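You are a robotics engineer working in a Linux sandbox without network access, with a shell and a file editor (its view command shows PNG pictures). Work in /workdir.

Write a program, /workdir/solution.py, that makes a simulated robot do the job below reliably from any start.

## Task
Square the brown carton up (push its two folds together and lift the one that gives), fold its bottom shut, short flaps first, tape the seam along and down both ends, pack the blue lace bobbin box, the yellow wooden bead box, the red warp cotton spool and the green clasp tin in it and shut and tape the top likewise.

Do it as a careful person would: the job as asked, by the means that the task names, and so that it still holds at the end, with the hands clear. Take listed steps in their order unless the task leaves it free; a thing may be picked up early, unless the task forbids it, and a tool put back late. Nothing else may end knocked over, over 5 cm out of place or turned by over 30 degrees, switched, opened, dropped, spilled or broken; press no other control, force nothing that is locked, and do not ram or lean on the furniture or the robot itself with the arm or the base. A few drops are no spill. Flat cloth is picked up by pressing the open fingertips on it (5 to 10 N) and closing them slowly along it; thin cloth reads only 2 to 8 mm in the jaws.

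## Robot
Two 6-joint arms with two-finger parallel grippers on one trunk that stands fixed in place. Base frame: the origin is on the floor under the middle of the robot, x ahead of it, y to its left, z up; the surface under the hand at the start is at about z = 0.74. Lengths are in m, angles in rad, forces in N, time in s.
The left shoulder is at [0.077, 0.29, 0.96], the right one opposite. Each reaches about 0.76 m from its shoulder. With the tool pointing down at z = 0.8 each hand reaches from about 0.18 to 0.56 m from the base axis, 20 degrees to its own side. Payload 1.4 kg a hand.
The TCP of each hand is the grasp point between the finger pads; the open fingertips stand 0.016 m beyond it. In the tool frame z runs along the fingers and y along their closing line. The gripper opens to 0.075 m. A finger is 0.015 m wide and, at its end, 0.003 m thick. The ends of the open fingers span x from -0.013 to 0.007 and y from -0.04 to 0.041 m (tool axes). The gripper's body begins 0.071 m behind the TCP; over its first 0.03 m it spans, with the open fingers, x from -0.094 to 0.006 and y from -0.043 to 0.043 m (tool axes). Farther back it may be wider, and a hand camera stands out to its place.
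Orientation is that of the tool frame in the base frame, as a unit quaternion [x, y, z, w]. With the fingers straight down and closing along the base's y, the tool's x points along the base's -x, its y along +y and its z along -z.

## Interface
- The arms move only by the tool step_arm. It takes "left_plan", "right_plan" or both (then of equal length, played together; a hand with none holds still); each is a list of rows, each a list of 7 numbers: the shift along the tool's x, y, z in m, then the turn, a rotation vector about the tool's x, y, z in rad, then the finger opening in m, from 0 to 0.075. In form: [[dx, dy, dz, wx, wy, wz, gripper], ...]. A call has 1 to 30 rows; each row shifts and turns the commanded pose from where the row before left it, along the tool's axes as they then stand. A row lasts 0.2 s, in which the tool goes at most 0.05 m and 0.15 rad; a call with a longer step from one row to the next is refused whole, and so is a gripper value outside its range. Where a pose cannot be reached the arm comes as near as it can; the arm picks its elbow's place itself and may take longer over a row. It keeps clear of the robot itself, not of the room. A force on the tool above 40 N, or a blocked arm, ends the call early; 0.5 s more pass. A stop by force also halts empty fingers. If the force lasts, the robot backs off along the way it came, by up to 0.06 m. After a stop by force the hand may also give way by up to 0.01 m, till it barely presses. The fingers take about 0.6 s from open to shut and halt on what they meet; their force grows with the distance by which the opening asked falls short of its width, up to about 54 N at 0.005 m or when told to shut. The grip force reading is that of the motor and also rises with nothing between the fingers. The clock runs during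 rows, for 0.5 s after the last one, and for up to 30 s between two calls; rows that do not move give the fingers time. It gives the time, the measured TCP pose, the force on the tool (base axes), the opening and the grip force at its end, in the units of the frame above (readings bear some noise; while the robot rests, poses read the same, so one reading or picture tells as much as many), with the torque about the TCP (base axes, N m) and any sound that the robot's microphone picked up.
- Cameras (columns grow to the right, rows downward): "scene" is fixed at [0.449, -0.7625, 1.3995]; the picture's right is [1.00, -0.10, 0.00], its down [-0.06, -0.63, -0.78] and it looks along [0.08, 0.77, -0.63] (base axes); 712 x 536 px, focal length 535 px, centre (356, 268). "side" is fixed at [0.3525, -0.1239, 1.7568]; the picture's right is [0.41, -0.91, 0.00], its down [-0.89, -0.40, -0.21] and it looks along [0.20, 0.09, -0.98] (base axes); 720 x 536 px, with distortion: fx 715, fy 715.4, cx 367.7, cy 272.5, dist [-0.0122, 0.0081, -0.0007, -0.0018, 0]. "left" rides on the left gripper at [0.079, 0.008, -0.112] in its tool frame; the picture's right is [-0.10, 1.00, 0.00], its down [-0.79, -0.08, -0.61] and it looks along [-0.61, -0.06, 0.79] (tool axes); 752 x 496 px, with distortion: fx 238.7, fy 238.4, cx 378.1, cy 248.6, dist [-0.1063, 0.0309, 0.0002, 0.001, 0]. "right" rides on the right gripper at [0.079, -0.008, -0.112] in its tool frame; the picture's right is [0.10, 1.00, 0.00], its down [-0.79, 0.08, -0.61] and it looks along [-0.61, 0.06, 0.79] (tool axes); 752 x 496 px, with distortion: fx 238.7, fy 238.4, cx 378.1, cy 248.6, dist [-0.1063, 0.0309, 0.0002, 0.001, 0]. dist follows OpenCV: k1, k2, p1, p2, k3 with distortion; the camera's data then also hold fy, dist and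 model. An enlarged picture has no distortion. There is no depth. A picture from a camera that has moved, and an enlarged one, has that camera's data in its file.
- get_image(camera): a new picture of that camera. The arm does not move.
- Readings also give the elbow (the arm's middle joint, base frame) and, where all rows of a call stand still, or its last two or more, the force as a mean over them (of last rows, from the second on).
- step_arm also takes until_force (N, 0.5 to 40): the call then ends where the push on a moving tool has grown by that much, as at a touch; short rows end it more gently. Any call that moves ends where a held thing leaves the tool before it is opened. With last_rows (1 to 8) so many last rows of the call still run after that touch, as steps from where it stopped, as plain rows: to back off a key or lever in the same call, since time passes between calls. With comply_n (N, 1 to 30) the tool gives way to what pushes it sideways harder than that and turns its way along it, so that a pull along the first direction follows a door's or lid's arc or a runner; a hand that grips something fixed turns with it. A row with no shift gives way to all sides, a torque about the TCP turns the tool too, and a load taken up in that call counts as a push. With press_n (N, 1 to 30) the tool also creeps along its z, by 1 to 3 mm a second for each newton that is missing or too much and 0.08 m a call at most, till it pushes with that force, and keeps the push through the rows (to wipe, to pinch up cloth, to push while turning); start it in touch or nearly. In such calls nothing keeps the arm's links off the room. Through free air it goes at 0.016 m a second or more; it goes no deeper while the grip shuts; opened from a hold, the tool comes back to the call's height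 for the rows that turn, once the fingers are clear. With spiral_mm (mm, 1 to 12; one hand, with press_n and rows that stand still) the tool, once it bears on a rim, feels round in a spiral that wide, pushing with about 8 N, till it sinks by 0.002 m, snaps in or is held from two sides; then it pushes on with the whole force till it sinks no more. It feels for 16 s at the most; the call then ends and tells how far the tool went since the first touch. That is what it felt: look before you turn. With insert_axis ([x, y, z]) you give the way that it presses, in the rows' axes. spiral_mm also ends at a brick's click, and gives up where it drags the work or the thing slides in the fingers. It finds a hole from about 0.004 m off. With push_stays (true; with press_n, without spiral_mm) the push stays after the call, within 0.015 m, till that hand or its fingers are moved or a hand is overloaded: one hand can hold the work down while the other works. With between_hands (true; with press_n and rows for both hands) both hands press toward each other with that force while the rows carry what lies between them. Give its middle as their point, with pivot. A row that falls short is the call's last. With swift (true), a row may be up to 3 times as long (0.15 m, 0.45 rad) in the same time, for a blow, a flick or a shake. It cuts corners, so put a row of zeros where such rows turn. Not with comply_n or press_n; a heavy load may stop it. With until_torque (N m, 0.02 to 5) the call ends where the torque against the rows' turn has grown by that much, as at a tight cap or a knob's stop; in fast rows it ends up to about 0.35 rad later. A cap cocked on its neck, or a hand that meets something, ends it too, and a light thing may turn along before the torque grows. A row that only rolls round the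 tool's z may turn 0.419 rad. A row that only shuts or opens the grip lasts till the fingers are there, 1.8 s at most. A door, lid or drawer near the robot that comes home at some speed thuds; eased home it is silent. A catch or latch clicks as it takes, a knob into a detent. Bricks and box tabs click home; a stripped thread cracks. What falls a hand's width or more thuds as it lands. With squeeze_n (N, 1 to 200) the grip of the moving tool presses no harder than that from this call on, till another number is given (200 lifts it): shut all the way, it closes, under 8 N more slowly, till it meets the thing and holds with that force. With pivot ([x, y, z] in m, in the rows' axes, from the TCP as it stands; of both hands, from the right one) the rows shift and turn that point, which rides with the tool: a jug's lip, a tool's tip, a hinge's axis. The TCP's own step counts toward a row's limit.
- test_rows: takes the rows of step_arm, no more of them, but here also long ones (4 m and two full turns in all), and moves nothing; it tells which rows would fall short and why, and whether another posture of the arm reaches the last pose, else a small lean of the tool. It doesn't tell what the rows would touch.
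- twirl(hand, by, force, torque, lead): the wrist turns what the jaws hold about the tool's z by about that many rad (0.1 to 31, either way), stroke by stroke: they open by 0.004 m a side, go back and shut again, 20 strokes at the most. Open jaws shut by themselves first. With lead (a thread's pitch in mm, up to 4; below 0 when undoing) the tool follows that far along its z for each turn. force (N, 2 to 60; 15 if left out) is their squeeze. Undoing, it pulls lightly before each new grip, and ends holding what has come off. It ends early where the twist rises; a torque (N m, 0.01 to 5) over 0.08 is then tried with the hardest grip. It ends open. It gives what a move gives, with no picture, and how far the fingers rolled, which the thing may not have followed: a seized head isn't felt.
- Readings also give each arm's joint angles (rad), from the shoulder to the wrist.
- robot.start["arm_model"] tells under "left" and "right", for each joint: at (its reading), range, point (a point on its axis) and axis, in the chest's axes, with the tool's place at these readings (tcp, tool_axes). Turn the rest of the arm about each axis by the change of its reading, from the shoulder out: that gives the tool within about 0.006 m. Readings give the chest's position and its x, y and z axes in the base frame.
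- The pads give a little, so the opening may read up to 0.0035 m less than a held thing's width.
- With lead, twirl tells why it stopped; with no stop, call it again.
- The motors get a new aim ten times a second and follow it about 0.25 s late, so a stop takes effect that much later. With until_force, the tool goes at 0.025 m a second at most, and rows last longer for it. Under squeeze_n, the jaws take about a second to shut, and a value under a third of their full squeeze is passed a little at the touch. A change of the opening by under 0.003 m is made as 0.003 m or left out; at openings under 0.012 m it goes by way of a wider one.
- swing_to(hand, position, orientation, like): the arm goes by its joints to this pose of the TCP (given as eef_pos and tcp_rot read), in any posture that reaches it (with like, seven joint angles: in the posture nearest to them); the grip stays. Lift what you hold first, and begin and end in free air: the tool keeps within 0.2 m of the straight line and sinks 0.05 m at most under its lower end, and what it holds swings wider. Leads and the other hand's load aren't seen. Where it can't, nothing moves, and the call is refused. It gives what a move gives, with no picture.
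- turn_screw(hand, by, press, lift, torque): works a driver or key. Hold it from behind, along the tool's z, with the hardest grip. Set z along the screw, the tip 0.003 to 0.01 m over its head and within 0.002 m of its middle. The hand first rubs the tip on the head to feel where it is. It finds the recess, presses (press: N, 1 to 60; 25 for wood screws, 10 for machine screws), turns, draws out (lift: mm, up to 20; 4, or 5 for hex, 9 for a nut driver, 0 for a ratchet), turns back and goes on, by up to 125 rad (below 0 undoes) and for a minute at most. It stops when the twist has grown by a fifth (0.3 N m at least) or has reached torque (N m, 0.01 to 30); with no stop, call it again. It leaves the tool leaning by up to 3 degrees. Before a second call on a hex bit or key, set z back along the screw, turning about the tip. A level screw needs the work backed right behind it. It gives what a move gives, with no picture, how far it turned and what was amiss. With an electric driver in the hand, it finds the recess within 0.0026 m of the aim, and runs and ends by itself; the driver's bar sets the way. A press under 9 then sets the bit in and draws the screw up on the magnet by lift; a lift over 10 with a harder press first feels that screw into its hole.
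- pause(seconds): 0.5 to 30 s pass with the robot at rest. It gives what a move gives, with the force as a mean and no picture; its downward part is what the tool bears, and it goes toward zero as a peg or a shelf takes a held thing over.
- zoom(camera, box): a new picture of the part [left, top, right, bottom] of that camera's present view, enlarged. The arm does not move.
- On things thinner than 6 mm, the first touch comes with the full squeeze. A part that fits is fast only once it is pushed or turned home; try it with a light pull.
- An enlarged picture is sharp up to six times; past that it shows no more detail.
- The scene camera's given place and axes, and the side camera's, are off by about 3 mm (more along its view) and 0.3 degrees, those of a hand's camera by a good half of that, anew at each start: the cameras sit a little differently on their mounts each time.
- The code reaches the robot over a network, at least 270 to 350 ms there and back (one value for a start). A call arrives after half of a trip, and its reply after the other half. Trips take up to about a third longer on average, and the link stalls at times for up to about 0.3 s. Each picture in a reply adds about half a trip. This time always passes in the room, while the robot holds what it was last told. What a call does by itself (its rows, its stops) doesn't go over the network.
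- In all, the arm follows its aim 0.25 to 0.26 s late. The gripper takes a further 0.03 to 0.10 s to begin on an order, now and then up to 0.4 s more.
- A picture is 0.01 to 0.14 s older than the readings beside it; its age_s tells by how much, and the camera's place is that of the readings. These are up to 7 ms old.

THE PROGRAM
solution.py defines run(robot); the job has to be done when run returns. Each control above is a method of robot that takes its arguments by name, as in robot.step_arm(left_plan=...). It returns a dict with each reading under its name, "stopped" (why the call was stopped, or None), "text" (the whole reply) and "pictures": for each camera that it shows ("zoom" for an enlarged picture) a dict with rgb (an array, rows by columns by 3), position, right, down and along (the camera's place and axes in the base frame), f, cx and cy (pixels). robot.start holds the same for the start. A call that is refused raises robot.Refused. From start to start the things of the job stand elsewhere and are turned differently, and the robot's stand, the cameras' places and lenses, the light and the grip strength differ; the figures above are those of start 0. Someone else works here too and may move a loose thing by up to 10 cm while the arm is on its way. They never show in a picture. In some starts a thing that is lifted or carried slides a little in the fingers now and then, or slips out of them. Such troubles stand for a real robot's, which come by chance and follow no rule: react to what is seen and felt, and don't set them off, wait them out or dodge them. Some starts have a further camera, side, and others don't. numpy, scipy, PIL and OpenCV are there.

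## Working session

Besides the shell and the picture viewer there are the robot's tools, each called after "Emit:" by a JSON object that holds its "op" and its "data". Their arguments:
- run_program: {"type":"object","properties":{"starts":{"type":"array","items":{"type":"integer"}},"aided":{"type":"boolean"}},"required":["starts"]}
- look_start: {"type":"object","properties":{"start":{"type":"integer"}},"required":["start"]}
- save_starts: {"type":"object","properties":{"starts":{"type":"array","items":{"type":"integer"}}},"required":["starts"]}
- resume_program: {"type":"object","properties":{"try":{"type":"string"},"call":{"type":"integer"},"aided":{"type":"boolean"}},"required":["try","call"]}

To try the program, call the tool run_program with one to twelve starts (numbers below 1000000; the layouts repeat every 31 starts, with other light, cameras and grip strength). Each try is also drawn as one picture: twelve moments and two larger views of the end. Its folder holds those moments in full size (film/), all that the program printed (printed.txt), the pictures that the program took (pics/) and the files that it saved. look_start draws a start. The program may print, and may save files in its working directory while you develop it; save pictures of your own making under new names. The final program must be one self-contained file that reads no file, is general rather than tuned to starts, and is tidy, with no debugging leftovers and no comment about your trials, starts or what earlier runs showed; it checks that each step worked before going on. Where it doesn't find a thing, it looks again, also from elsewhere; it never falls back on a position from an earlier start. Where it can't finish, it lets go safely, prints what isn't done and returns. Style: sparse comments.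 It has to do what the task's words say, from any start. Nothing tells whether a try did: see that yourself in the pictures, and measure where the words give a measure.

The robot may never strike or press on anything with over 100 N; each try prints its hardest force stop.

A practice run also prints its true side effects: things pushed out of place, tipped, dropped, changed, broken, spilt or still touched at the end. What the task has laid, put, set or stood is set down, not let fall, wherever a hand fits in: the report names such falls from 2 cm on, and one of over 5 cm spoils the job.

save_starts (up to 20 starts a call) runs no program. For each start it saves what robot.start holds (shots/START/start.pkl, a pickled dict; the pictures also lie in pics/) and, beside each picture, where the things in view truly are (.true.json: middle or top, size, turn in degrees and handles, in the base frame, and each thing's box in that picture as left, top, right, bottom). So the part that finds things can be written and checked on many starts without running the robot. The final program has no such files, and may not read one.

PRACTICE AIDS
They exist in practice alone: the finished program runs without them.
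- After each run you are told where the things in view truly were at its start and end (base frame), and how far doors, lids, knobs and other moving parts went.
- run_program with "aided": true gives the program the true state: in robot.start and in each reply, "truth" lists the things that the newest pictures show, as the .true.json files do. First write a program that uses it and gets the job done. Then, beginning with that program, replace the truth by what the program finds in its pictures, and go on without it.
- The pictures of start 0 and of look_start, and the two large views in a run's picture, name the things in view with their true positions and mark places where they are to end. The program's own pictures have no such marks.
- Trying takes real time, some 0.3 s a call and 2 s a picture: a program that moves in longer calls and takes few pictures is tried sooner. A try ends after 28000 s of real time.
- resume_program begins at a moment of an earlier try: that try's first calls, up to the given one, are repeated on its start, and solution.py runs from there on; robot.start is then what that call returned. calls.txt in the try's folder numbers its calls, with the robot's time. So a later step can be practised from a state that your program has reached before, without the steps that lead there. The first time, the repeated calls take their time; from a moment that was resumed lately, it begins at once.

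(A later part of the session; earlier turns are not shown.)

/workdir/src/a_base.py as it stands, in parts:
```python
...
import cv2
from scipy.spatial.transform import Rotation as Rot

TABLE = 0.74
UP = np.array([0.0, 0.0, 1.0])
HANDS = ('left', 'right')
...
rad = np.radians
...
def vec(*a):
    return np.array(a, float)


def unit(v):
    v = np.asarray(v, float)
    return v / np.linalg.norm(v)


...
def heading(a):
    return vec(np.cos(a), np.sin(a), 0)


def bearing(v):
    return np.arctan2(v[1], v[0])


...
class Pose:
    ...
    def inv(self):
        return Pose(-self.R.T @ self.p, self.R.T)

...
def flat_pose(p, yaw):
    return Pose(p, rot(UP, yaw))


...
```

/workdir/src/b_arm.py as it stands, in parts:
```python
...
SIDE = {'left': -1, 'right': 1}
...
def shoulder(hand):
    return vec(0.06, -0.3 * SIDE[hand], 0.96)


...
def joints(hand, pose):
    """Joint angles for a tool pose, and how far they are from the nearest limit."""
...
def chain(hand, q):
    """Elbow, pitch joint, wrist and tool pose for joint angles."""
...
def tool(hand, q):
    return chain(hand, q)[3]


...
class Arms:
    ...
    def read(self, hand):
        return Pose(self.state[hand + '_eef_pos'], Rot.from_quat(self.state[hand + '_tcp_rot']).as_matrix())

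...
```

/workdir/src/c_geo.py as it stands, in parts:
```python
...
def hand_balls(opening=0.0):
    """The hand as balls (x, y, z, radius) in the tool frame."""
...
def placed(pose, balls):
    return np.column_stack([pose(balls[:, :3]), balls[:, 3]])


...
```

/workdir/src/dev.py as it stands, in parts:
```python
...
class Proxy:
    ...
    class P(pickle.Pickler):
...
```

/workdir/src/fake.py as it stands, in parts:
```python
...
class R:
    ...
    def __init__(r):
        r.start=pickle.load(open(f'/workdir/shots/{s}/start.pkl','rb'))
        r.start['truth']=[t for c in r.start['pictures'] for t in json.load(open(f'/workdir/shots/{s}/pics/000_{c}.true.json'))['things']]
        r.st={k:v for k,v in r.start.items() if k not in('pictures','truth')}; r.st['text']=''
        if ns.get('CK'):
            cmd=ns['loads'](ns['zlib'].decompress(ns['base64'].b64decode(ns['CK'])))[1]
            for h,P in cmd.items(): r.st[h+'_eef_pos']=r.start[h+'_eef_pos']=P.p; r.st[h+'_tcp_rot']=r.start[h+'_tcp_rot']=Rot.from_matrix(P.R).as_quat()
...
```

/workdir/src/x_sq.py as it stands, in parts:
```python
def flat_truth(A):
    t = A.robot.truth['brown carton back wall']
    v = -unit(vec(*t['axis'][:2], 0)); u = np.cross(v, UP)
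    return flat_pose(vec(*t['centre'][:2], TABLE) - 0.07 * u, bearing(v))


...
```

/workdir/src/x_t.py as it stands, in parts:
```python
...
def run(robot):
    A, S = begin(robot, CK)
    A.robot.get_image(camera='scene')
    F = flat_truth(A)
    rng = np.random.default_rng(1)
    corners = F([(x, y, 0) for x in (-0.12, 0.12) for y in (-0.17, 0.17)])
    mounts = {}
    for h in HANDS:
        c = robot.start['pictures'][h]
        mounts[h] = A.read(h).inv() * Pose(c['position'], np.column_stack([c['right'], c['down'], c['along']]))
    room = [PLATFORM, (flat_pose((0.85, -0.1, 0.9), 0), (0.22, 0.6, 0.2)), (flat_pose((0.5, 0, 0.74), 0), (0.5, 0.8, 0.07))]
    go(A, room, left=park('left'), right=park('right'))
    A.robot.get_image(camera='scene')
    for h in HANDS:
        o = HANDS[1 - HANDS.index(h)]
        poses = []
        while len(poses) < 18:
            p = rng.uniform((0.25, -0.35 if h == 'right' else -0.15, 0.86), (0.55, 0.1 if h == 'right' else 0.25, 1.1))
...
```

View /tmp/m.png

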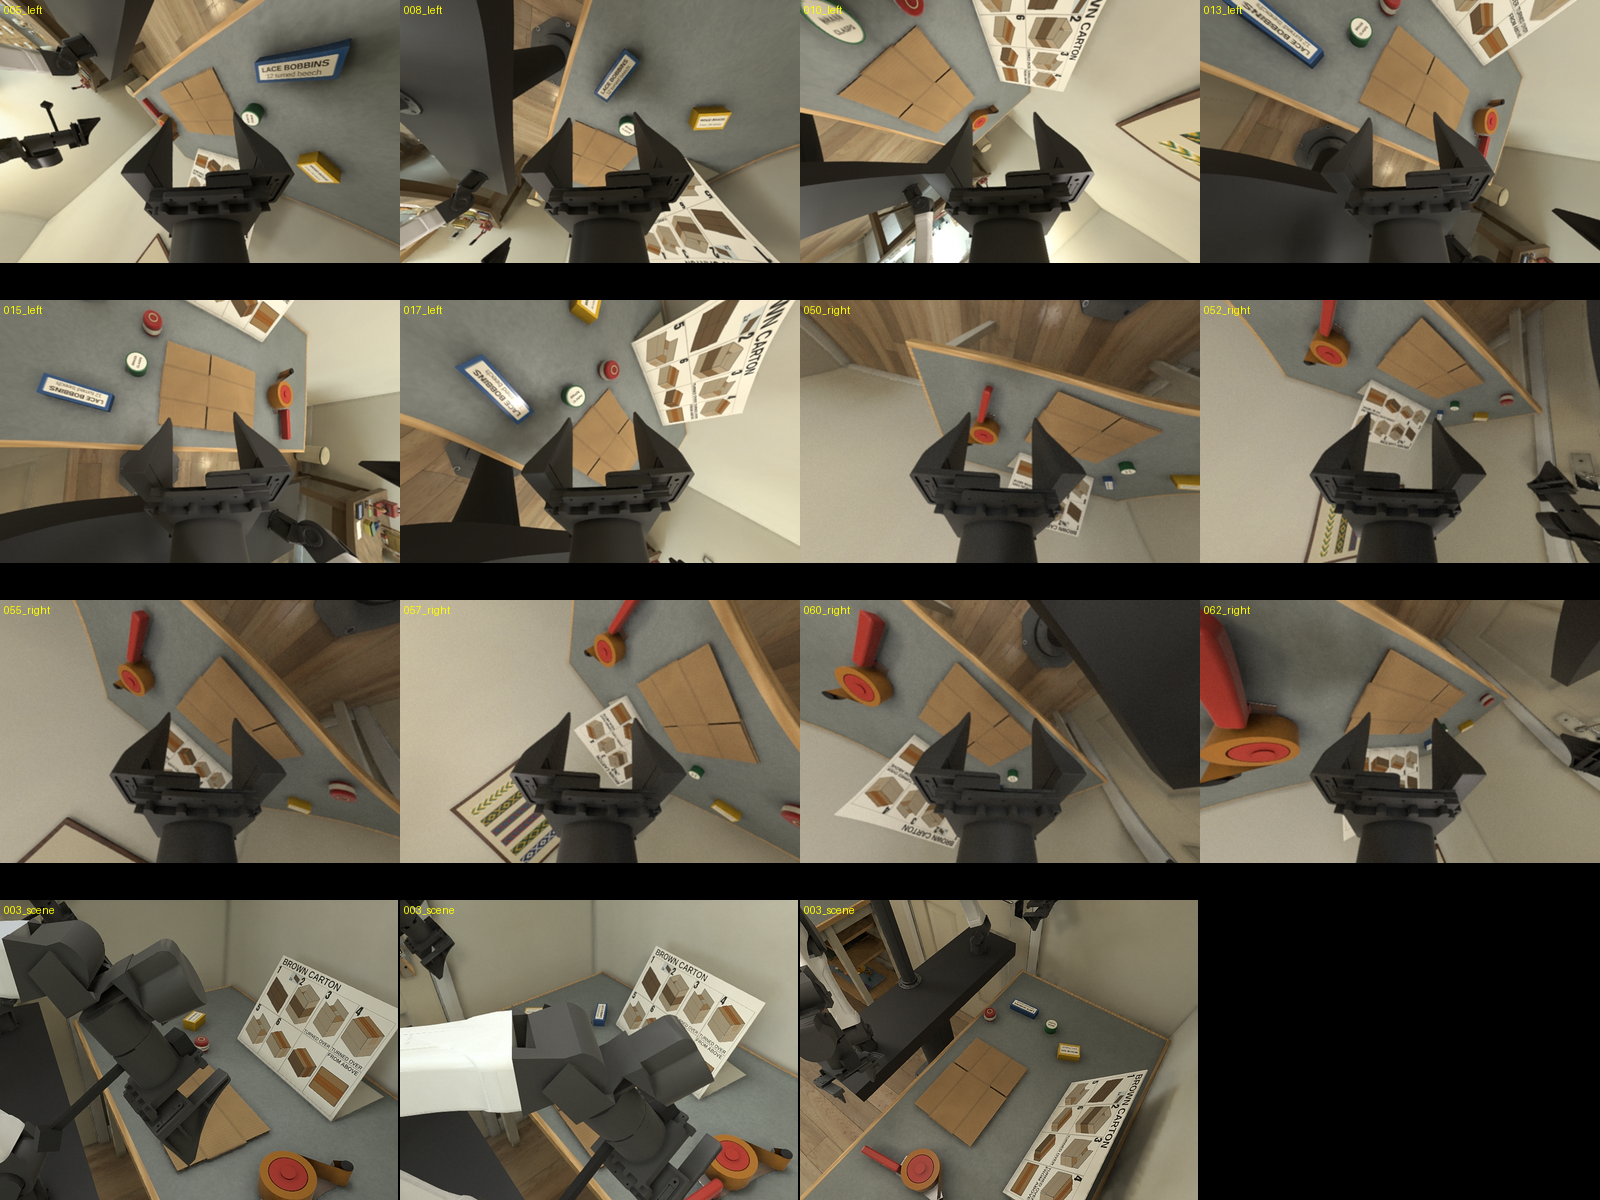

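```bash
cd /workdir/src; cat > d_eye.py <<'E'


# ---------------------------------------------------------------- pictures

def camera_pose(pic):
    return Pose(pic['position'], Rot.from_matrix(np.column_stack([pic['right'], pic['down'], pic['along']])).as_matrix())


def nudge(x):
    return Pose(x[:3], Rot.from_rotvec(x[3:6]).as_matrix())


class View:
    """A picture, with colours scaled to make the table grey, and the balls that hide parts of it."""

    def __init__(self, pic, pose, balls):
        self.pose, self.balls = pose, balls
        self.focal = vec(pic['f'], pic.get('fy', pic['f']))
        self.centre = vec(pic['cx'], pic['cy']) - 0.5
        self.dist = pic.get('dist', (0,) * 5)
        self.rgb = np.asarray(pic['rgb'], np.float32)
        spots = np.array([(x, y, TABLE) for x in np.arange(0.33, 0.63, 0.015) for y in np.arange(-0.55, 0.4, 0.015)])
        colours = self.sample(self.rgb, self.project(spots[self.sees(spots)])) + 1
        colours = colours[np.abs(np.log(colours / colours[:, 1:2])).max(axis=1) < 0.3]
        self.grey = np.median(colours, axis=0) if len(colours) > 15 else vec(110, 115, 110)

    def project(self, points, pose=None):
        q = (pose or self.pose).inv()(points)
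        xy = q[..., :2] / np.maximum(q[..., 2:], 0.3 * np.linalg.norm(q, axis=-1, keepdims=True))
        k1, k2, p1, p2, k3 = self.dist
        r = (xy ** 2).sum(axis=-1, keepdims=True)
        xy = xy * (1 + r * (k1 + r * (k2 + r * k3)) + 2 * xy @ vec(p2, p1)[:, None]) + r * vec(p2, p1)
        return xy * self.focal + self.centre

    def sees(self, points):
        uv = self.project(points)
        inside = ((uv > 3) & (uv < vec(*self.rgb.shape[1::-1]) - 4)).all(axis=1)
        rays = points - self.pose.p
        length = np.linalg.norm(rays, axis=1, keepdims=True)
        centres = self.balls[:, :3] - self.pose.p
        along = rays / length @ centres.T
        hidden = (along > 0) & (along < length) & ((centres ** 2).sum(axis=1) - along ** 2 < self.balls[:, 3] ** 2)
        return inside & ~hidden.any(axis=1) & (rays @ self.pose.R[:, 2] > 0.35 * length[:, 0])

    @staticmethod
    def sample(image, uv):
        if not uv.size:
            return np.zeros(uv.shape[:-1] + image.shape[2:])
        grid = uv.reshape(len(uv), -1, 2).astype(np.float32)
        return cv2.remap(image, grid, None, cv2.INTER_LINEAR, borderMode=cv2.BORDER_REPLICATE).reshape(uv.shape[:-1] + image.shape[2:])


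def struck(planes, origin, rays):
    """Where rays enter a convex solid, in ray lengths; infinite for a miss."""
    slope = rays @ planes[:, :3].T
    t = -(planes[:, :3] @ origin + planes[:, 3]) / np.where(np.abs(slope) < 1e-12, 1e-12, slope)
    enter, leave = np.where(slope < 0, t, 0).max(axis=1), np.where(slope < 0, np.inf, t).min(axis=1)
    return np.where(enter < leave, enter, np.inf)


def outline(view, pose, solids, others=(), spacing=4):
    """Points on the outline of convex solids, as weights of their corners, and the outward direction in the picture."""
    eye, corners = pose.p, np.vstack(solids)
    hulls = [ConvexHull(s) for s in solids]
    ends, shares, outs, first = [], [], [], 0
    for solid, hull in zip(solids, hulls):
        front = hull.equations[:, :3] @ eye + hull.equations[:, 3] > 0
        for face, k in zip(*np.nonzero(front[:, None] & ~front[hull.neighbors])):
            pair = np.delete(hull.simplices[face], k)
            a, b = solid[pair] - eye
            n = int(np.linalg.norm(unit(a) - unit(b)) * view.focal[0] / spacing + 0.6)
            out = unit(np.cross(a, b))
            ends += [first + pair] * n
            shares += list((np.arange(n) + 0.5) / max(n, 1))
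            outs += [out * np.sign(out @ (eye - solid.mean(axis=0)))] * n
        first += len(solid)
    weights = np.zeros((len(ends), len(corners)))
    if not ends:
        return weights, np.zeros((0, 2))
    ends, shares = np.array(ends), np.array(shares)
    weights[np.arange(len(ends))[:, None], ends] = np.column_stack([1 - shares, shares])
    points = weights @ corners
    beside = points - eye + np.array(outs) * np.linalg.norm(points - eye, axis=1, keepdims=True) * 1.2 / view.focal[0]
    keep = view.sees(view.pose(pose.inv()(points)))
    for hull in hulls:
        keep &= np.isinf(struck(hull.equations, eye, beside))
    for solid in others:
        keep &= struck(ConvexHull(solid).equations, eye, beside) > 0.97
    uv = view.project(points, pose)
    along = view.project(points + 0.01 * (corners[ends[:, 1]] - corners[ends[:, 0]]), pose) - uv
    normal = along[:, ::-1] * (1, -1) / (np.linalg.norm(along, axis=1, keepdims=True) + 1e-12)
    normal *= np.sign(((view.project(eye + beside, pose) - uv) * normal).sum(axis=1, keepdims=True))
    return weights[keep], normal[keep]


def edge_profiles(view, uv, normal, tint, reach):
    """How much the picture looks like an outer edge of that tint, at half-pixel steps across the outline."""
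    steps = np.arange(-reach - 2, reach + 2.1, 0.5)
    spots = uv[:, None] + steps[:, None] * normal[:, None]
    side = normal[:, None, ::-1] * (1, -1)
    colour = sum(view.sample(view.rgb, spots + k * side) for k in (-1.3, 0, 1.3)) / 3 / view.grey
    inner, outer = colour[:, :-8] + colour[:, 2:-6], colour[:, 8:] + colour[:, 6:-2]
    rise = (inner - outer) @ tint / (np.maximum(inner.mean(axis=2), outer.mean(axis=2)) + 0.2)
    peak = ndimage.maximum_filter1d(rise, 9, axis=1)
    return np.clip((peak - 0.12) / 0.25, 0, 1) * np.clip(rise / np.maximum(peak, 1e-6), 0, 1) ** 4


class Fit:
    """Fits numbers to outlines. sights(x) lists (view, camera pose, solids, tint, other solids)."""

    def __init__(self, sights, guess, spread, start=None):
        self.sights, self.guess, self.spread = sights, np.array(guess, float), np.array(spread, float)
        self.x = self.guess.copy() if start is None else np.array(start, float)
        self.error = self.spread.copy()
        self.support, self.count = 0.0, 0

    def linearise(self, reach):
        sights = self.sights(self.x)
        marks = [outline(view, pose, solids, others) for view, pose, solids, _, others in sights]

        def places(now):
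            return [view.project(w @ np.vstack(solids), pose) for (view, pose, solids, _, _), (w, _) in zip(now, marks)]

        here = places(sights)
        normals = np.vstack([n for _, n in marks])
        slopes = np.column_stack([((np.vstack(places(self.sights(self.x + 1e-3 * d))) - np.vstack(here)) * normals).sum(axis=1) * 1e3
                                  for d in np.diag(self.spread)])
        return slopes, np.vstack([edge_profiles(s[0], uv, n, s[3], reach) for s, uv, (_, n) in zip(sights, here, marks)])

    def improve(self, reach, search=False):
        slopes, edges = self.linearise(reach)
        self.count, size = slopes.shape
        if self.count < 8:
            self.support = 0.0
            return self
        steps = np.arange(-reach, reach + 0.1, 0.5)
        known = (self.x - self.guess) / self.spread

        def score(moves, blur):
            wide = ndimage.maximum_filter1d(edges, 2 * int(2 * blur) + 1, axis=1)
            index = np.rint((moves @ slopes.T + reach) * 2).astype(int)
            hits = wide[np.arange(self.count), np.clip(index, 0, len(steps) - 1)] * ((index >= 0) & (index < len(steps)))
            return hits.sum(axis=1)

        def descend(move, width):
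            for width in np.geomspace(width, 1.0, 8):
                pull = edges * np.exp(-0.5 * ((steps - (slopes @ move)[:, None]) / width) ** 2)
                mass = pull.sum(axis=1) + 1e-9
                weight = mass / (mass + 1) / 4
                normal = slopes.T * weight @ slopes + np.eye(size)
                move = np.linalg.solve(normal, slopes.T @ (weight * (pull @ steps) / mass) - known)
            return move, normal

        tries = [descend(np.zeros(size), reach / 3)]
        if search:
            moves = np.random.default_rng(0).normal(size=(4000, size)) - known
            best = np.argsort(-score(moves, reach / 12))[:8]
            tries += [descend(m, reach / 10 + 1) for m in moves[best]]
        moves = np.array([m for m, _ in tries])
        hits = score(moves, 1)
        k = np.argmax(hits - 1.5 * ((moves + known) ** 2).sum(axis=1))
        self.x = self.x + moves[k] * self.spread
        self.error = np.sqrt(np.diag(np.linalg.inv(tries[k][1]))) * self.spread
        self.support = hits[k] / self.count
        return self

    def solve(self, reach=40):
        return self.improve(reach, True).improve(reach // 3, True).improve(5).improve(4)


# ---------------------------------------------------------------- shapes

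BROWN, BLUE, YELLOW, RED, GREEN = vec(1, 0, -1), vec(-1, 0, 1), vec(0.4, 0.4, -0.8), vec(0.8, -0.5, -0.3), vec(-1.3, 1.3, 0)
CUBE = np.array([(x, y, z) for x in (-1, 1) for y in (-1, 1) for z in (-1, 1)], float)


def block(centre, half):
    return CUBE * half + centre


def drum(centre, radius, half, sides=16):
    ring = [heading(2 * np.pi * k / sides) * radius * 1.01 for k in range(sides)]
    return np.array([r + z * UP for r in ring for z in (-half, half)]) + centre


def flat_carton():
    def sheet(length, a, b):
        return np.array([(x, y, z + t) for x in (-length, length) for y, z in (a, b) for t in (-0.0015, 0.0015)])
    return [sheet(0.12, (-0.028, 0.0015), (0.17, 0.0015)), sheet(0.117, (-0.17, 0.0065), (-0.032, 0.0017)),
            sheet(0.117, (0.032, 0.0095), (0.17, 0.0047)), sheet(0.12, (-0.17, 0.01), (0.028, 0.01))]


ITEMS = {'blue lace bobbin box': (BLUE, (0.115, 0.04, 0.028)), 'yellow wooden bead box': (YELLOW, (0.075, 0.05, 0.036)),
         'red warp cotton spool': (RED, (0.047, 0.047, 0.043)), 'green clasp tin': (GREEN, (0.049, 0.049, 0.035))}


def item_shape(name):
    length, width, height = ITEMS[name][1]
    if length > width:
        return block((0, 0, height / 2), vec(length, width, height) / 2)
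    return drum((0, 0, height / 2), width / 2, height / 2)
E
sed -i 's/^from scipy.spatial.transform import Rotation as Rot/from scipy import ndimage\nfrom scipy.spatial import ConvexHull\nfrom scipy.spatial.transform import Rotation as Rot/' a_base.py
cat > lib.py <<'E'
import sys, json, glob, pickle, os
from PIL import Image
for f in sorted(glob.glob('/workdir/src/[a-w]_*.py')):
    exec(compile(open(f).read(), f, 'exec'))
np.set_printoptions(precision=4,suppress=True,linewidth=200)
deg=np.degrees
def log(*a): pass
def load(path):
    c=json.load(open(path[:-4]+'.json')); c['rgb']=np.array(Image.open(path).convert('RGB')); return c
def start_of(s):
    st=pickle.load(open(f'/workdir/shots/{s}/start.pkl','rb'))
    return st,{t['name']:t for c in st['pictures'] for t in json.load(open(f'/workdir/shots/{s}/pics/000_{c}.true.json'))['things']}
def read(st,h): return Pose(st[h+'_eef_pos'],Rot.from_quat(st[h+'_tcp_rot']).as_matrix())
def flat_true(T):
    t=T['brown carton back wall']; v=-unit(vec(*t['axis'][:2],0)); u=np.cross(v,UP)
    a,b=[vec(*T[f'brown carton back {n} flap']['centre']) for n in('bottom','top')] if 'brown carton back top flap' in T and 'brown carton back bottom flap' in T else (0*v,v)
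    return flat_pose(vec(*t['centre'][:2],TABLE)-0.07*u,bearing(v))
def overlay(sights,scale=1):
    ims={}
    for view,pose,solids,tint,others in sights:
        im=ims.setdefault(id(view),cv2.resize(view.rgb.astype(np.uint8),None,fx=scale,fy=scale,interpolation=cv2.INTER_CUBIC))
        w,n=outline(view,pose,solids,others)
        if not len(w): continue
        uv=view.project(w@np.vstack(solids),pose); e=edge_profiles(view,uv,n,tint,1).max(axis=1)
        for p,g in zip(uv,e): cv2.circle(im,tuple(int(v) for v in ((p+0.5)*scale-0.5)*16),16,(0,255,0) if g>0.5 else (255,0,255),-1,cv2.LINE_AA,4)
    return list(ims.values())
def sheet(ims,cols,w,path='/tmp/m.png'):
    ims=[cv2.resize(i,(w,int(w*i.shape[0]/i.shape[1])),interpolation=cv2.INTER_AREA) for i in ims]; h=max(i.shape[0] for i in ims)
    W=np.zeros((h*((len(ims)+cols-1)//cols),w*cols,3),np.uint8)
    for k,i in enumerate(ims): W[k//cols*h:k//cols*h+i.shape[0],k%cols*w:k%cols*w+w]=i
    Image.fromarray(W).save(path)
E
cat > /tmp/c1.py <<'E'
import sys; sys.path.insert(0,'/workdir/src')
from lib import *
import time
out=[];ims=[]
for s in (24,6,13):
    st,T=start_of(s); F=flat_true(T)
    things=[([F(p) for p in flat_carton()],BROWN)]+[([flat_pose((*T[n]['centre'][:2],TABLE),rad(T[n]['yaw']))(item_shape(n))],ITEMS[n][0]) for n in ITEMS if n in T]
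    for h in HANDS:
        mount=read(st,h).inv()*camera_pose(st['pictures'][h])
        for f in sorted(glob.glob(f'/workdir/runs/042_start{s}/pics/*_{h}.png')):
            pic=load(f); C=camera_pose(pic); P=C*mount.inv()
            b=placed(P,hand_balls(0.075))[:-4]+(0,0,0,0.008)
            v=View(pic,C,b); t0=time.time()
            sights=lambda x:[(v,P*nudge(x)*mount,so,ti,[]) for so,ti in things]
            fit=Fit(sights,np.zeros(6),[0.006]*3+[0.05]*3).solve(40)
            fit=Fit(sights,np.zeros(6),[0.03]*3+[0.2]*3,fit.x).improve(4).improve(4)
            q=joints(h,P)[0]; dq=joints(h,P*nudge(fit.x))[0]-q
            out.append((s,h,P.p,P.R,fit.x,fit.error,fit.support,fit.count))
            if s==24: print(s,h[0],f[-14:-10],'q',deg(q).round(),'dq',deg(dq).round(1),'d',(P.R@fit.x[:3]*1000).round(0),'err',(fit.error[:3]*1000).max().round(1),deg(fit.error[3:]).max().round(2),round(fit.support,2),fit.count,round(time.time()-t0,1))
            if len(out)%10==0: ims+=overlay(sights(fit.x))
pickle.dump(out,open('/tmp/cal.pkl','wb')); sheet(ims[:9],3,560)
E
python3 /tmp/c1.py
```

```text
24 l s/00 q [20. 19. 89. 72. 90. 20.] dq [-0.   2.7 -3.4  3.8  0.6 -1.2] d [-0.  3.  1.] err 1.2 0.3 0.78 319 0.1
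24 l s/00 q [  7.  18. 102.  60.  49. -22.] dq [-0.   3.5 -4.8  5.3  0.7 -1.3] d [3. 2. 2.] err 0.9 0.19 0.72 283 0.1
24 l s/00 q [ 21.  22.  88.  74.  86. -42.] dq [-0.4  3.9 -6.2  6.2  0.8 -1.6] d [4. 4. 7.] err 1.5 0.37 0.74 232 0.1
24 l s/01 q [ 24.  25.  65.  46.  69. -80.] dq [-0.7  2.6 -2.8  4.   0.1 -2.1] d [  3.   7. -14.] err 5.9 0.75 0.86 146 0.1
24 l s/01 q [  60.    6.  109.   56.  104. -107.] dq [-3.2  1.2 -1.2  2.6 -0.6 -4.5] d [11. 14. -3.] err 1.7 0.4 0.83 296 0.1
24 l s/01 q [ 38.   3. 125.  28. 112. -89.] dq [-1.   1.3 -0.4  1.4  0.4 -2.5] d [ 1.  8. -6.] err 2.0 0.48 0.86 190 0.1
24 l s/01 q [ 40.   2. 129.  10. 107. -88.] dq [-1.   1.8 -0.8  1.9  0.5 -2.5] d [  2.   8. -10.] err 1.3 0.35 0.83 235 0.1
24 l s/02 q [ 57.  -6. 142.   8.  97. -78.] dq [-3.3  1.6 -1.6  3.7 -1.9 -2.9] d [ 8. 13. -7.] err 1.4 0.39 0.73 202 0.1
24 l s/02 q [  65.   -5.  132.   15.  117. -106.] dq [-2.9  0.2  0.9  0.6 -1.4 -4. ] d [10. 13. -9.] err 1.5 0.31 0.9 315 0.1
24 l s/02 q [ 73.   8. 122.  26. 126. -77.] dq [-2.6 -0.1  0.4  1.3 -0.9 -4.2] d [11. 12. -3.] err 1.2 0.28 0.89 288 0.1
24 l s/02 q [ 46.  -1. 128.   9. 116. -47.] dq [-1.1  1.3  0.9 -0.1 -0.1 -2.6] d [  2.  10. -12.] err 1.1 0.29 0.74 237 0.1
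24 l s/03 q [ 52. -11. 139.  22. 125. -33.] dq [-2.6  1.9 -2.   2.9 -1.1 -3.5] d [ 7. 10. -1.] err 1.2 0.32 0.76 226 0.1
24 l s/03 q [ 63. -29. 156.   4. 113. -28.] dq [-4.5  1.3 -1.2  2.7 -3.3 -4.2] d [10. 13. -6.] err 1.5 0.31 0.61 178 0.1
24 l s/03 q [ 54.   9. 121.  19.  83. -31.] dq [-2.7  2.  -4.1  7.2 -1.4 -2.8] d [ 8. 14. -0.] err 2.4 0.62 0.8 148 0.1
24 l s/03 q [ 17. -26. 149.  22.  79. -32.] dq [-1.1  3.4 -2.4  3.3  0.1 -1.9] d [-1.  7. -5.] err 1.0 0.25 0.62 247 0.1
24 l s/04 q [ 31. -19. 135.  40.  84. -72.] dq [-1.6  2.3 -0.8  1.8  0.2 -2.7] d [ 1.  9. -7.] err 1.0 0.25 0.7 276 0.1
24 l s/04 q [ 56.  13. 101.  67. 123.  27.] dq [-1.9  1.1 -1.   1.5  0.2 -3.6] d [ 7. 11.  1.] err 1.2 0.27 0.73 256 0.1
24 l s/04 q [42. 39. 74. 68. 58. 67.] dq [-1.   3.8 -6.4  6.8  0.5 -2.7] d [7. 6. 1.] err 1.2 0.39 0.8 225 0.1
24 l s/04 q [28. 45. 51. 74. 47. 35.] dq [-0.7  2.2 -3.1  4.2  0.6 -2.3] d [ 1.  8. -5.] err 2.1 0.34 0.86 268 0.1
24 r /000 q [33. 19. 89. 72. 90. 33.] dq [ 0.4  2.7 -2.8  0.4  0.9 -0.1] d [ 9.  5. -4.] err 1.1 0.29 0.72 289 0.1
24 r /051 q [ -2. -13. 119.  61.  99. -11.] dq [ 0.6  1.  -0.5 -1.1  0.9 -0.1] d [ 7. -0. -0.] err 2.1 0.29 0.83 258 0.1
24 r /054 q [ 35.  15.  94.  72. 120. -61.] dq [-0.1 -2.2  4.2 -4.2 -0.1 -0.8] d [-2. -2. -7.] err 4.2 0.81 0.86 165 0.1
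24 r /056 q [ 61.  37.  98.  70. 141. -65.] dq [ 0.7  2.1 -0.9 -0.4  0.6  1.3] d [-1.  6. -8.] err 1.0 0.21 0.88 213 0.1
24 r /058 q [ 49.  24.  91.  68. 141. -97.] dq [ 0.4 -1.3  3.6 -3.1  0.7  0.2] d [-4. -2. -5.] err 2.3 0.32 0.82 130 0.1
24 r /061 q [  8.   1. 111.  38.  98. -77.] dq [ 0.9 -1.1  3.  -3.1  1.   0.3] d [-2.  3. -5.] err 3.2 0.86 0.74 215 0.1
24 r /064 q [  30.   27.   72.   58.   98. -107.] dq [ 2.4 -2.   4.7 -3.6  2.9  1.3] d [-10.   9.  -3.] err 2.4 0.43 0.72 231 0.1
24 r /066 q [ 56.  18. 109.  60. 132. -17.] dq [ 0.   0.4  0.7 -2.6  0.4 -1. ] d [ 4.  3. -5.] err 2.5 0.5 0.81 223 0.1
24 r /069 q [ 51.  -7. 134.  46. 137. -16.] dq [-0.4  0.4  0.  -2.2 -0.  -1.8] d [ 6.  3. -1.] err 2.8 0.61 0.82 219 0.1
24 r /071 q [ 49.  17. 109.  57. 124.  52.] dq [ 0.3  1.4 -1.2 -0.7  1.1 -0.2] d [ 6.  5. -2.] err 1.1 0.23 0.74 284 0.1
24 r /074 q [ 36.  10. 109.  57.  88.  71.] dq [ 0.1  1.5 -1.1 -0.5  1.1 -0.3] d [ 7.  2. -4.] err 0.8 0.21 0.74 291 0.1
24 r /076 q [ 14. -16. 122.  34.  66.  88.] dq [ 1.2  1.6 -1.2 -0.7  2.3  0.1] d [ 7.  4. -3.] err 3.9 0.54 0.8 217 0.1
24 r /079 q [ 20.   6. 124.  31.  62.  96.] dq [ 0.9  0.2  1.7 -3.4  2.2  0.7] d [ 2.  1. -9.] err 1.6 0.38 0.74 224 0.1
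24 r /081 q [ 41.   9.  96.  31.  87. 105.] dq [ 0.   1.2 -0.3 -1.   0.8 -0.7] d [ 6.  2. -5.] err 1.9 0.35 0.78 252 0.1
24 r /083 q [ 36. -11. 109.  36.  92. 105.] dq [ 1.4  1.4 -0.4 -1.   2.4 -0.2] d [ 4.  7. -4.] err 4.5 0.64 0.76 208 0.1
24 r /086 q [ 54. -29. 117.  46. 113.  97.] dq [ 0.6  1.4 -0.3 -1.2  1.6 -0.4] d [ 5.  5. -1.] err 3.1 0.38 0.85 242 0.1
24 r /089 q [  5.  22. 111.  54.  69.  67.] dq [ 0.   1.2  0.1 -2.   0.9 -0.3] d [ 5. -2. -9.] err 1.5 0.46 0.79 167 0.1
24 r /091 q [ 26.   2. 101.  59.  43.  94.] dq [ 2.7  2.1 -2.3 -1.1  3.4  2.6] d [ 4. 14. -6.] err 9.4 1.21 0.76 129 0.1
24 r /094 q [ 2. 46. 81. 68. 49. 67.] dq [ 0.7 -0.4  1.7 -3.5  1.6  0.6] d [  0.   2. -10.] err 0.8 0.24 0.8 240 0.1
```

View /tmp/m.png

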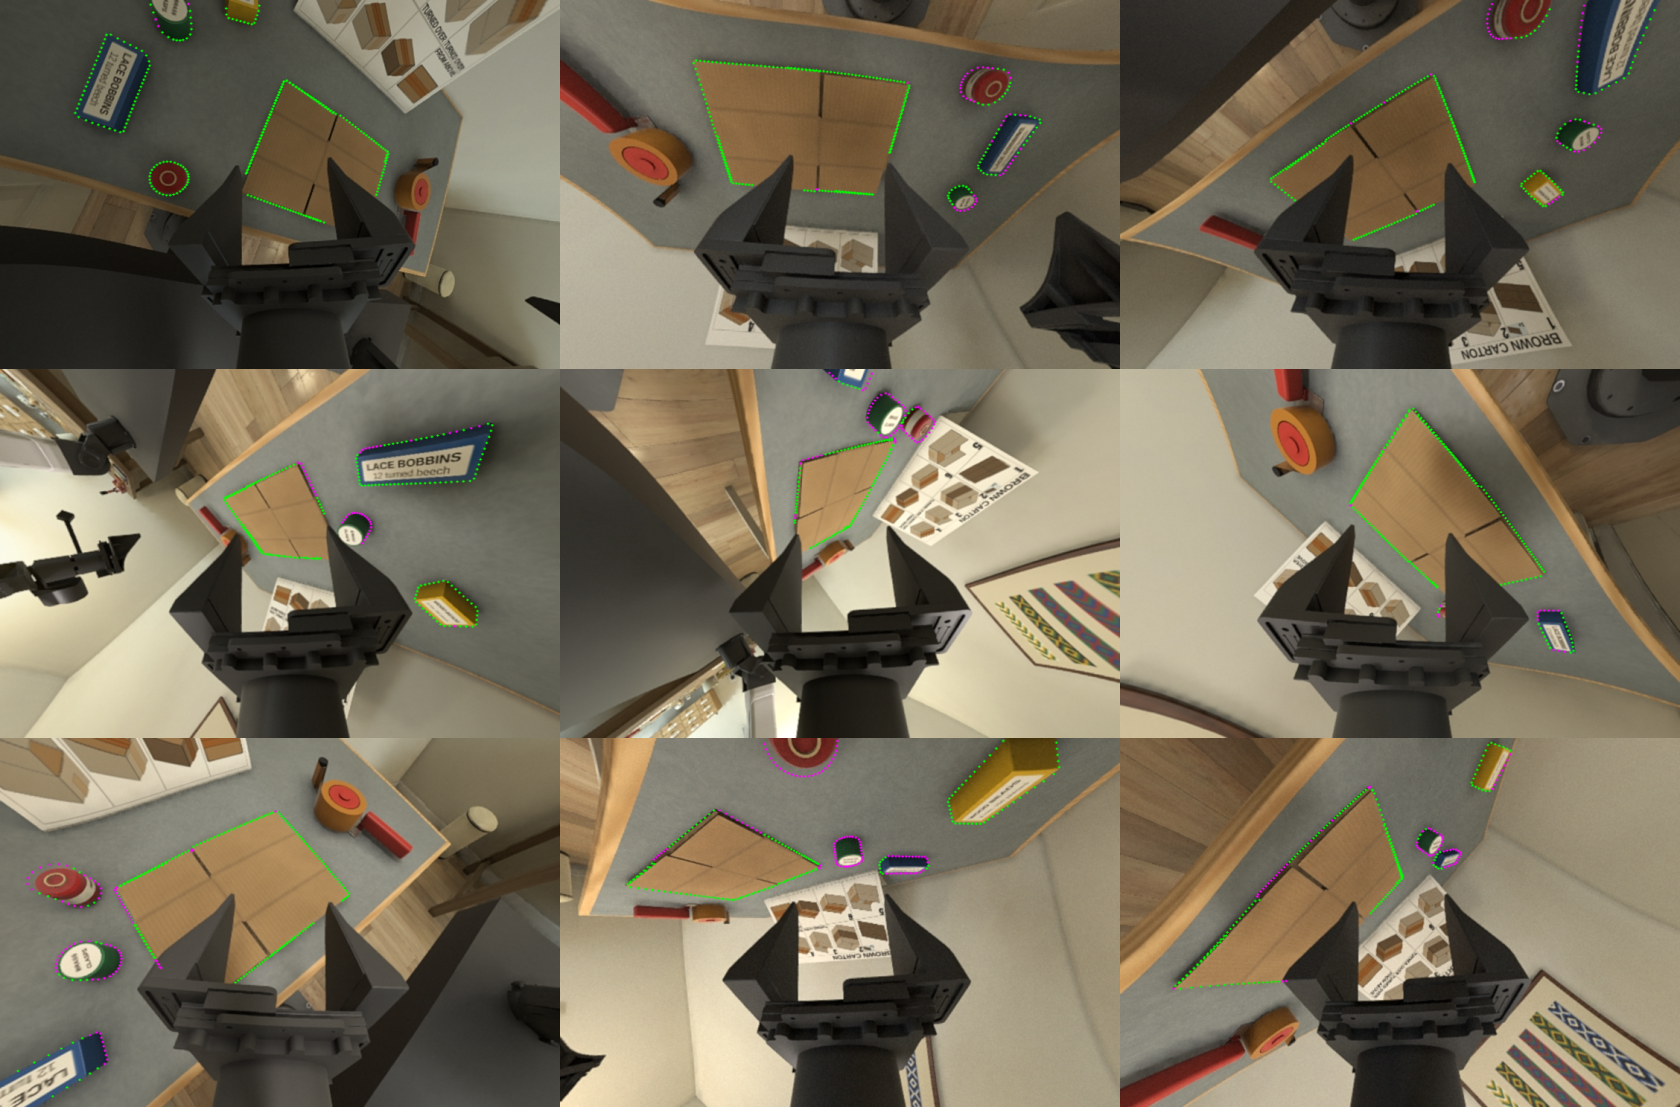

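```bash
cat > /tmp/c2.py <<'E'
import sys; sys.path.insert(0,'/workdir/src')
from lib import *
D=pickle.load(open('/tmp/cal.pkl','rb'))
def jac(h,q):
    P=tool(h,q); J=[]
    for e in np.eye(6):
        d=P.inv()*tool(h,q+1e-5*e); J.append(np.r_[d.p,Rot.from_matrix(d.R).as_rotvec()]/1e-5)
    return np.array(J).T
def grav(h,q):
    def V(q):
        e,k,w,P=chain(h,q); return 9.81*(0.9*e[2]+0.8*k[2]+0.4*w[2]+0.7*P((-0.04,0,-0.1))[2])
    return -np.array([(V(q+1e-5*e)-V(q))/1e-5 for e in np.eye(6)])
for s in (24,6,13):
  for h in HANDS:
    R=[d for d in D if d[0]==s and d[1]==h and d[5][:3].max()<0.003]
    X=np.array([d[4] for d in R]); W=np.array([1/np.hypot(d[5],[0.001]*3+[0.003]*3) for d in R])
    Q=[joints(h,Pose(d[2],d[3]))[0] for d in R]
    print(s,h,len(R),'mean',(X[:,:3].mean(0)*1000).round(1),deg(X[:,3:].mean(0)).round(1),'sd',(X[:,:3].std(0)*1000).round(1),deg(X[:,3:].std(0)).round(1))
    for name,f in (('off',lambda q:jac(h,q)),('off+tool',lambda q:np.c_[jac(h,q),np.eye(6)]),('off+sag',lambda q:np.c_[jac(h,q),(jac(h,q)*grav(h,q))[:,1:5]]),('off+tool+sag',lambda q:np.c_[jac(h,q),np.eye(6),(jac(h,q)*grav(h,q))[:,1:5]])):
        M=np.array([f(q) for q in Q]); A=(M*W[:,:,None]).reshape(-1,M.shape[2]); n=A.shape[1]
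        p=np.linalg.lstsq(np.r_[A,np.eye(n)*10],np.r_[(X*W).ravel(),np.zeros(n)],rcond=None)[0]; r=X-M@p
        print('   ',name,(np.sqrt((r[:,:3]**2).mean(0))*1000).round(1),deg(np.sqrt((r[:,3:]**2).mean(0))).round(2),'|',deg(p[:6]).round(1),*( [(p[6:9]*1000).round(0),deg(p[9:12]).round(1)] if 'tool' in name else []),deg(p[-4:]).round(2) if 'sag' in name else '')
E
python3 /tmp/c2.py
```

```text
24 left 18 mean [ 6.6 -0.1  2.6] [1.4 1.8 1.4] sd [6.5 7.5 5. ] [1.9 1.4 1.4]
    off [4.8 4.  3.5] [0.7  0.63 0.41] | [-1.1  1.7 -1.5  3.1  0.1 -2. ] 
    off+tool [4.3 3.7 3.3] [0.74 0.66 0.42] | [-1.3  1.9 -2.2  3.7  0.1 -1.1] [ 1. -2.  2.] [-0.2 -0.1  1.1] 
    off+sag [4.6 4.  3. ] [0.72 0.65 0.41] | [-1.1  2.1 -6.5  3.3  0.2 -2. ] [-0.06  1.02 -0.36  0.21]
    off+tool+sag [4.  3.7 3. ] [0.72 0.67 0.42] | [-1.2  1.7 -6.8  3.9  0.1 -1.1] [ 1. -2.  3.] [-0.2 -0.   1.1] [0.01 0.93 0.14 0.84]
24 right 13 mean [-6.5  1.4  4.2] [ 0.2 -0.5 -0.4] sd [2.6 2.9 2.9] [0.6 1.1 0.5]
    off [4.5 3.5 2.4] [0.5  0.6  0.24] | [ 0.3  1.  -0.1 -1.5  1.  -0.2] 
    off+tool [2.5 2.4 1.9] [0.52 0.6  0.27] | [ 0.6  0.3  0.1 -0.9  1.1  0. ] [-5.  2.  2.] [-0.2 -0.2  0. ] 
    off+sag [4.3 3.6 1.8] [0.47 0.56 0.18] | [ 0.4  1.5  1.  -1.4  1.1 -0.2] [-0.08 -0.27  0.98  1.73]
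    off+tool+sag [2.6 2.5 1.6] [0.5  0.52 0.2 ] | [ 0.6  0.7  0.2 -0.6  1.3  0. ] [-4.  2.  4.] [-0.2  0.1  0. ] [-0.08 -0.09  0.69  1.82]
6 left 16 mean [ 5.5 -2.  -1.8] [ 0.9  0.2 -2.1] sd [3.3 5.  3.4] [1.  0.8 0.6]
    off [2.6 3.1 2.7] [0.56 0.62 0.35] | [-0.8 -0.2  0.1  1.4 -0.7  1.6] 
    off+tool [2.7 2.8 2.6] [0.52 0.42 0.39] | [-0.7  0.3 -0.3  1.6 -0.4  0.8] [ 1. -1. -1.] [ 0.1 -0.5 -0.8] 
    off+sag [2.7 2.8 2.6] [0.55 0.49 0.38] | [-0.9 -0.3 -1.2  1.4 -0.7  1.5] [0.01 0.23 0.38 1.63]
    off+tool+sag [2.6 2.7 2.6] [0.51 0.36 0.39] | [-0.7  0.3 -1.6  1.6 -0.5  0.9] [ 2. -0. -0.] [ 0.1 -0.4 -0.9] [-0.02  0.23  0.32  1.29]
6 right 14 mean [-5.9 -0.6  2.7] [ 0.  -0.5 -3. ] sd [4.7 3.6 3.4] [0.9 0.8 0.7]
    off [3.9 2.9 2.6] [0.61 0.69 0.31] | [ 0.5  0.5  0.3 -1.9  0.2 -2.8] 
    off+tool [2.8 2.  2.7] [0.61 0.65 0.31] | [ 0.6 -0.1  0.4 -1.4  0.3 -1.3] [-4.  0.  3.] [-0.3 -0.2 -1.3] 
    off+sag [3.7 2.8 2.4] [0.61 0.64 0.33] | [ 0.5 -0.2  1.7 -1.9  0.2 -2.8] [ 0.08 -0.32  1.12  0.94]
    off+tool+sag [2.7 1.9 2.5] [0.58 0.6  0.33] | [ 0.7 -0.7  1.1 -1.3  0.4 -1.3] [-4.  0.  4.] [-0.3  0.1 -1.3] [ 0.07 -0.19  1.01  1.18]
13 left 16 mean [1.2 0.3 0.1] [ 0.9  0.2 -1.2] sd [4.4 5.7 4.6] [0.8 1.2 0.6]
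    off [3.3 4.  2.1] [0.66 0.64 0.28] | [-1.2  0.2 -0.4  1.3 -1.5  0.5] 
    off+tool [3.1 3.7 2.2] [0.65 0.61 0.27] | [-1.1  0.2 -0.1  1.1 -1.6  0.2] [-1.  2. -1.] [-0.1 -0.1 -0.2] 
    off+sag [3.  3.8 2.2] [0.59 0.65 0.3 ] | [-1.2 -0.2 -3.3  1.4 -1.5  0.4] [0.06 0.58 0.15 1.23]
    off+tool+sag [3.1 3.6 2.2] [0.58 0.63 0.29] | [-1.1 -0.4 -1.9  1.3 -1.6  0.2] [-1.  2.  0.] [-0.1 -0.1 -0.2] [0.06 0.34 0.43 1.02]
13 right 11 mean [ 0.5  2.4 -4.5] [ 0.7 -0.5  3.3] sd [2.1 4.4 3.8] [0.7 1.3 0.7]
    off [2.6 2.7 4. ] [0.54 0.31 0.22] | [ 0.4 -0.7  0.1 -0.4  1.5  3.7] 
    off+tool [1.7 2.9 2.9] [0.45 0.31 0.22] | [ 0.4  0.2  0.2 -1.4  1.4  1.8] [ 2.  1. -6.] [ 0.2 -0.1  1.8] 
    off+sag [2.4 2.9 2.9] [0.56 0.3  0.21] | [ 0.4 -1.8 -0.7 -0.4  1.5  3.6] [0.15 0.16 0.7  1.11]
    off+tool+sag [1.5 2.6 2.3] [0.46 0.33 0.23] | [ 0.4 -1.   0.1 -1.3  1.4  1.8] [ 2.  1. -5.] [ 0.3 -0.   1.8] [0.14 0.   0.72 0.82]
```

```bash
cat > /tmp/c3.py <<'E'
exec(open('/tmp/c2.py').read().split('for s in (24')[0])
import itertools
def base(h,q):
    P=tool(h,q); r=P.p-shoulder(h)
    return np.array([np.r_[P.R.T@e,0,0,0] for e in np.eye(3)]+[np.r_[P.R.T@np.cross(e,r),P.R.T@e] for e in np.eye(3)]).T
blocks={'tool':lambda h,q,pq:np.eye(6),'baseT':lambda h,q,pq:base(h,q)[:,:3],'baseR':lambda h,q,pq:base(h,q)[:,3:5],
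 'scale':lambda h,q,pq:jac(h,q)*(q-vec(0.6,0.1,1.9,0.7,1.6,0)),'sag':lambda h,q,pq:(jac(h,q)*grav(h,q))[:,1:5],'lash':lambda h,q,pq:jac(h,q)*np.tanh((q-pq)/0.02),
 'gsign':lambda h,q,pq:(jac(h,q)*np.tanh(grav(h,q)/0.1))[:,3:]}
data=[]
for s in (24,6,13):
  for h in HANDS:
    R=[d for d in D if d[0]==s and d[1]==h]; Q=[joints(h,Pose(d[2],d[3]))[0] for d in R]
    data.append([(d[4],1/np.hypot(d[5],[0.001]*3+[0.003]*3),jac(h,q),{k:f(h,q,pq) for k,f in blocks.items()}) for d,q,pq in zip(R,Q,Q[:1]+Q) if d[5][:3].max()<0.003])
def loo(keys,show=False):
    res=[]
    for R in data:
        M=np.array([np.hstack([d[2]]+[d[3][k] for k in keys]) for d in R]); X=np.array([d[0] for d in R]); W=np.array([d[1] for d in R]); n=M.shape[2]
        sol=lambda k:np.linalg.lstsq(np.r_[(M[k]*W[k][:,:,None]).reshape(-1,n),np.eye(n)*30],np.r_[(X*W)[k].ravel(),np.zeros(n)],rcond=None)[0]
        for i in range(len(R)):
            res.append(X[i]-M[i]@sol(np.arange(len(R))!=i))
        if show: print((sol(np.arange(len(R)))*1000).round(0))
    r=np.array(res); return np.sqrt((r[:,:3]**2).sum(1).mean())*1000,deg(np.sqrt((r[:,3:]**2).sum(1).mean()))
out=sorted((loo(k),k) for n in range(4) for k in itertools.combinations(blocks,n))
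for o in out[:8]+[o for o in out if len(o[1])<2]: print(np.round(o[0],2),o[1])
loo(out[0][1],True)
E
python3 /tmp/c3.py
```

```text
[4.59 0.86] ('tool', 'baseT', 'scale')
[4.63 0.85] ('tool', 'baseT', 'sag')
[4.66 0.85] ('tool', 'baseT', 'baseR')
[4.66 0.84] ('tool', 'baseT', 'gsign')
[4.69 0.86] ('tool', 'baseT')
[4.86 0.87] ('tool', 'baseT', 'lash')
[5.   0.88] ('baseT', 'scale', 'gsign')
[5.   0.87] ('baseT', 'scale', 'sag')
[5.26 0.86] ('baseT',)
[5.69 1.03] ('scale',)
[5.74 1.  ] ('tool',)
[5.91 1.  ] ('sag',)
[6.03 0.96] ('gsign',)
[6.18 0.92] ('baseR',)
[6.2  0.97] ()
[6.24 1.01] ('lash',)
[  5.   2.  11.  48.   6.  -8.   0.  -1.  -2.  -1.   4.   8.  15.   1.   1.  -5.  -5.  -6. -12.  -6.   0.]
[  1.   9. -26.  11.  20.  -4.  -6.   1.   7.  -1.   2.  -4.  -5.   2.  -2.  -2.  -9.  -0. -12. -12.  -0.]
[ -2.   9. -41.  58.  -7.  19.   1.  -2.  -1.  -0.  -7. -19.   0.   6.  -6. -10.   8.   7.  -8.  -8.   2.]
[ -4.   8. -16. -10.   3. -30.  -5.   0.   9.  -0.   2. -30.  -8.   4.   4.   6.   2.  -2. -20.  -7.  -3.]
[  2.  -5.  -0.  25. -22.  13.  -2.   1.  -1.  -1.   1. -13.   7.   7.  -0.  -2.  18.  15.   3.  -9.   1.]
[ -3.  31. -22. -26.  20.  27.   2.   1.  -1.   8.  -2.  27. -10.   0.   7.  -5.  -5.  -5. -14.  -3.   1.]
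```

```bash
cat > /tmp/c4.py <<'E'
src=open('/tmp/c3.py').read().split('out=sorted')[0]
src=src.replace("blocks={","blocks={'posJ':lambda h,q,pq:(jac(h,q)*vec(1,1,1,0,0,0)[:,None])[:,:5],'rotB':lambda h,q,pq:base(h,q)[:,3:]*vec(0,0,0,1,1,1)[:,None],'toolT':lambda h,q,pq:np.eye(6)[:,:3]*0.2,'toolR':lambda h,q,pq:np.eye(6)[:,3:],'lin':lambda h,q,pq:np.hstack([base(h,q)[:,:3]*v for v in tool(h,q).p-vec(0.4,-0.05*SIDE[h],0.95)]),'lashW':lambda h,q,pq:(jac(h,q)*np.tanh((q-pq)/0.02))[:,3:]*0.3,'sin':lambda h,q,pq:np.c_[jac(h,q)*np.sin(2*q),jac(h,q)*np.cos(2*q)]*0.3,")
exec(src)
out=sorted((loo(k),k) for n in range(3) for k in itertools.combinations(blocks,n))
for o in out[:8]+[o for o in out if len(o[1])<2]: print(np.round(o[0],2),o[1])
b=out[0][1]
for k in blocks: print(np.round(loo(b+(k,)),2),k)
loo(out[0][1],True)
E
python3 /tmp/c4.py
```

```text
[4.69 0.86] ('tool', 'baseT')
[4.69 0.86] ('toolT', 'baseT')
[5.04 0.87] ('baseT', 'scale')
[5.06 0.86] ('baseT', 'sag')
[5.11 0.84] ('baseT', 'gsign')
[5.2 0.9] ('sin', 'baseT')
[5.26 0.86] ('baseT',)
[5.27 0.87] ('toolR', 'baseT')
[5.26 0.86] ('baseT',)
[5.69 1.03] ('scale',)
[5.69 1.06] ('sin',)
[5.74 1.  ] ('tool',)
[5.77 0.98] ('toolT',)
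[5.91 1.  ] ('sag',)
[6.   0.91] ('lin',)
[6.03 0.96] ('gsign',)
[6.08 0.86] ('rotB',)
[6.13 0.99] ('toolR',)
[6.15 0.98] ('lashW',)
[6.18 0.92] ('baseR',)
[6.19 0.87] ('posJ',)
[6.2  0.97] ()
[6.24 1.01] ('lash',)
[4.85 0.87] posJ
[4.8  0.86] rotB
[4.69 0.86] toolT
[4.69 0.86] toolR
[4.91 0.87] lin
[4.76 0.85] lashW
[4.76 0.88] sin
[4.69 0.86] tool
[4.69 0.86] baseT
[4.66 0.85] baseR
[4.59 0.86] scale
[4.63 0.85] sag
[4.86 0.87] lash
[4.66 0.84] gsign
[ 4.  3. 18. 39.  8. -8.  0. -1. -3.  1.  3.  8. 16. -0.  2.]
[ -0.   4. -18.   3.  17.  -4.  -6.   1.   5.   0.  -2.  -5.  -5.   3.  -3.]
[ -2.   1. -18.  42.  -4.  19.   1.  -2.  -3.   3.  -7. -19.   3.   3.  -5.]
[ -2.  12. -11. -22.   3. -29.  -5.  -0.   6.  -0.  -2. -29.  -7.   3.   4.]
[  0.  -0.   6.  16. -24.  12.  -1.   0.  -3.  -2.  -0. -12.   7.   6.  -0.]
[ -0.  26.  -9. -34.  22.  29.   2.   1.  -2.   6.  -3.  29.  -7.   0.   7.]
```

```bash
cat > /tmp/c5.py <<'E'
import sys; sys.path.insert(0,'/workdir/src')
from lib import *
D=pickle.load(open('/tmp/cal.pkl','rb')); k=0; best={}
for s in (24,6,13):
    st,T=start_of(s)
    for h in HANDS:
        mount=read(st,h).inv()*camera_pose(st['pictures'][h])
        for f in sorted(glob.glob(f'/workdir/runs/042_start{s}/pics/*_{h}.png')):
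            d=D[k]; k+=1; C=Pose(d[2],d[3])*nudge(d[4])*mount
            v=View(load(f),C,placed(Pose(d[2],d[3]),hand_balls(0.075))[:-4]+(0,0,0,0.008))
            for n in ITEMS:
                p=vec(*T[n]['centre']); q=C.inv()(p)
                if v.sees(block(p,(0.04,0.04,0.03))).all(): best.setdefault(n,[]).append((np.linalg.norm(q),s,v,p,T[n]))
ims=[]
for n in ITEMS:
    for r,s,v,p,t in sorted(best[n],key=lambda b:b[0])[:6]:
        z=unit(p-v.pose.p); x=unit(np.cross(z,UP)); y=np.cross(z,x); g=np.linspace(-1,1,260)*(0.07 if 'blue' in n else 0.05)
        im=v.sample(v.rgb,v.project(p+g[None,:,None]*x+g[:,None,None]*y)).astype(np.uint8)
        pts=flat_pose((*p[:2],TABLE),rad(t['yaw']))(item_shape(n))-v.pose.p; pts=pts/(pts@z)[:,None]*r
        uv=np.c_[pts@x,pts@y]/g[-1]*129.5+129.5
        cv2.polylines(im,[cv2.convexHull(uv.astype(np.int32))],True,(255,0,255),1); ims.append(im)
sheet(ims,6,260)
E
python3 /tmp/c5.py
```

```text
(no output)
```

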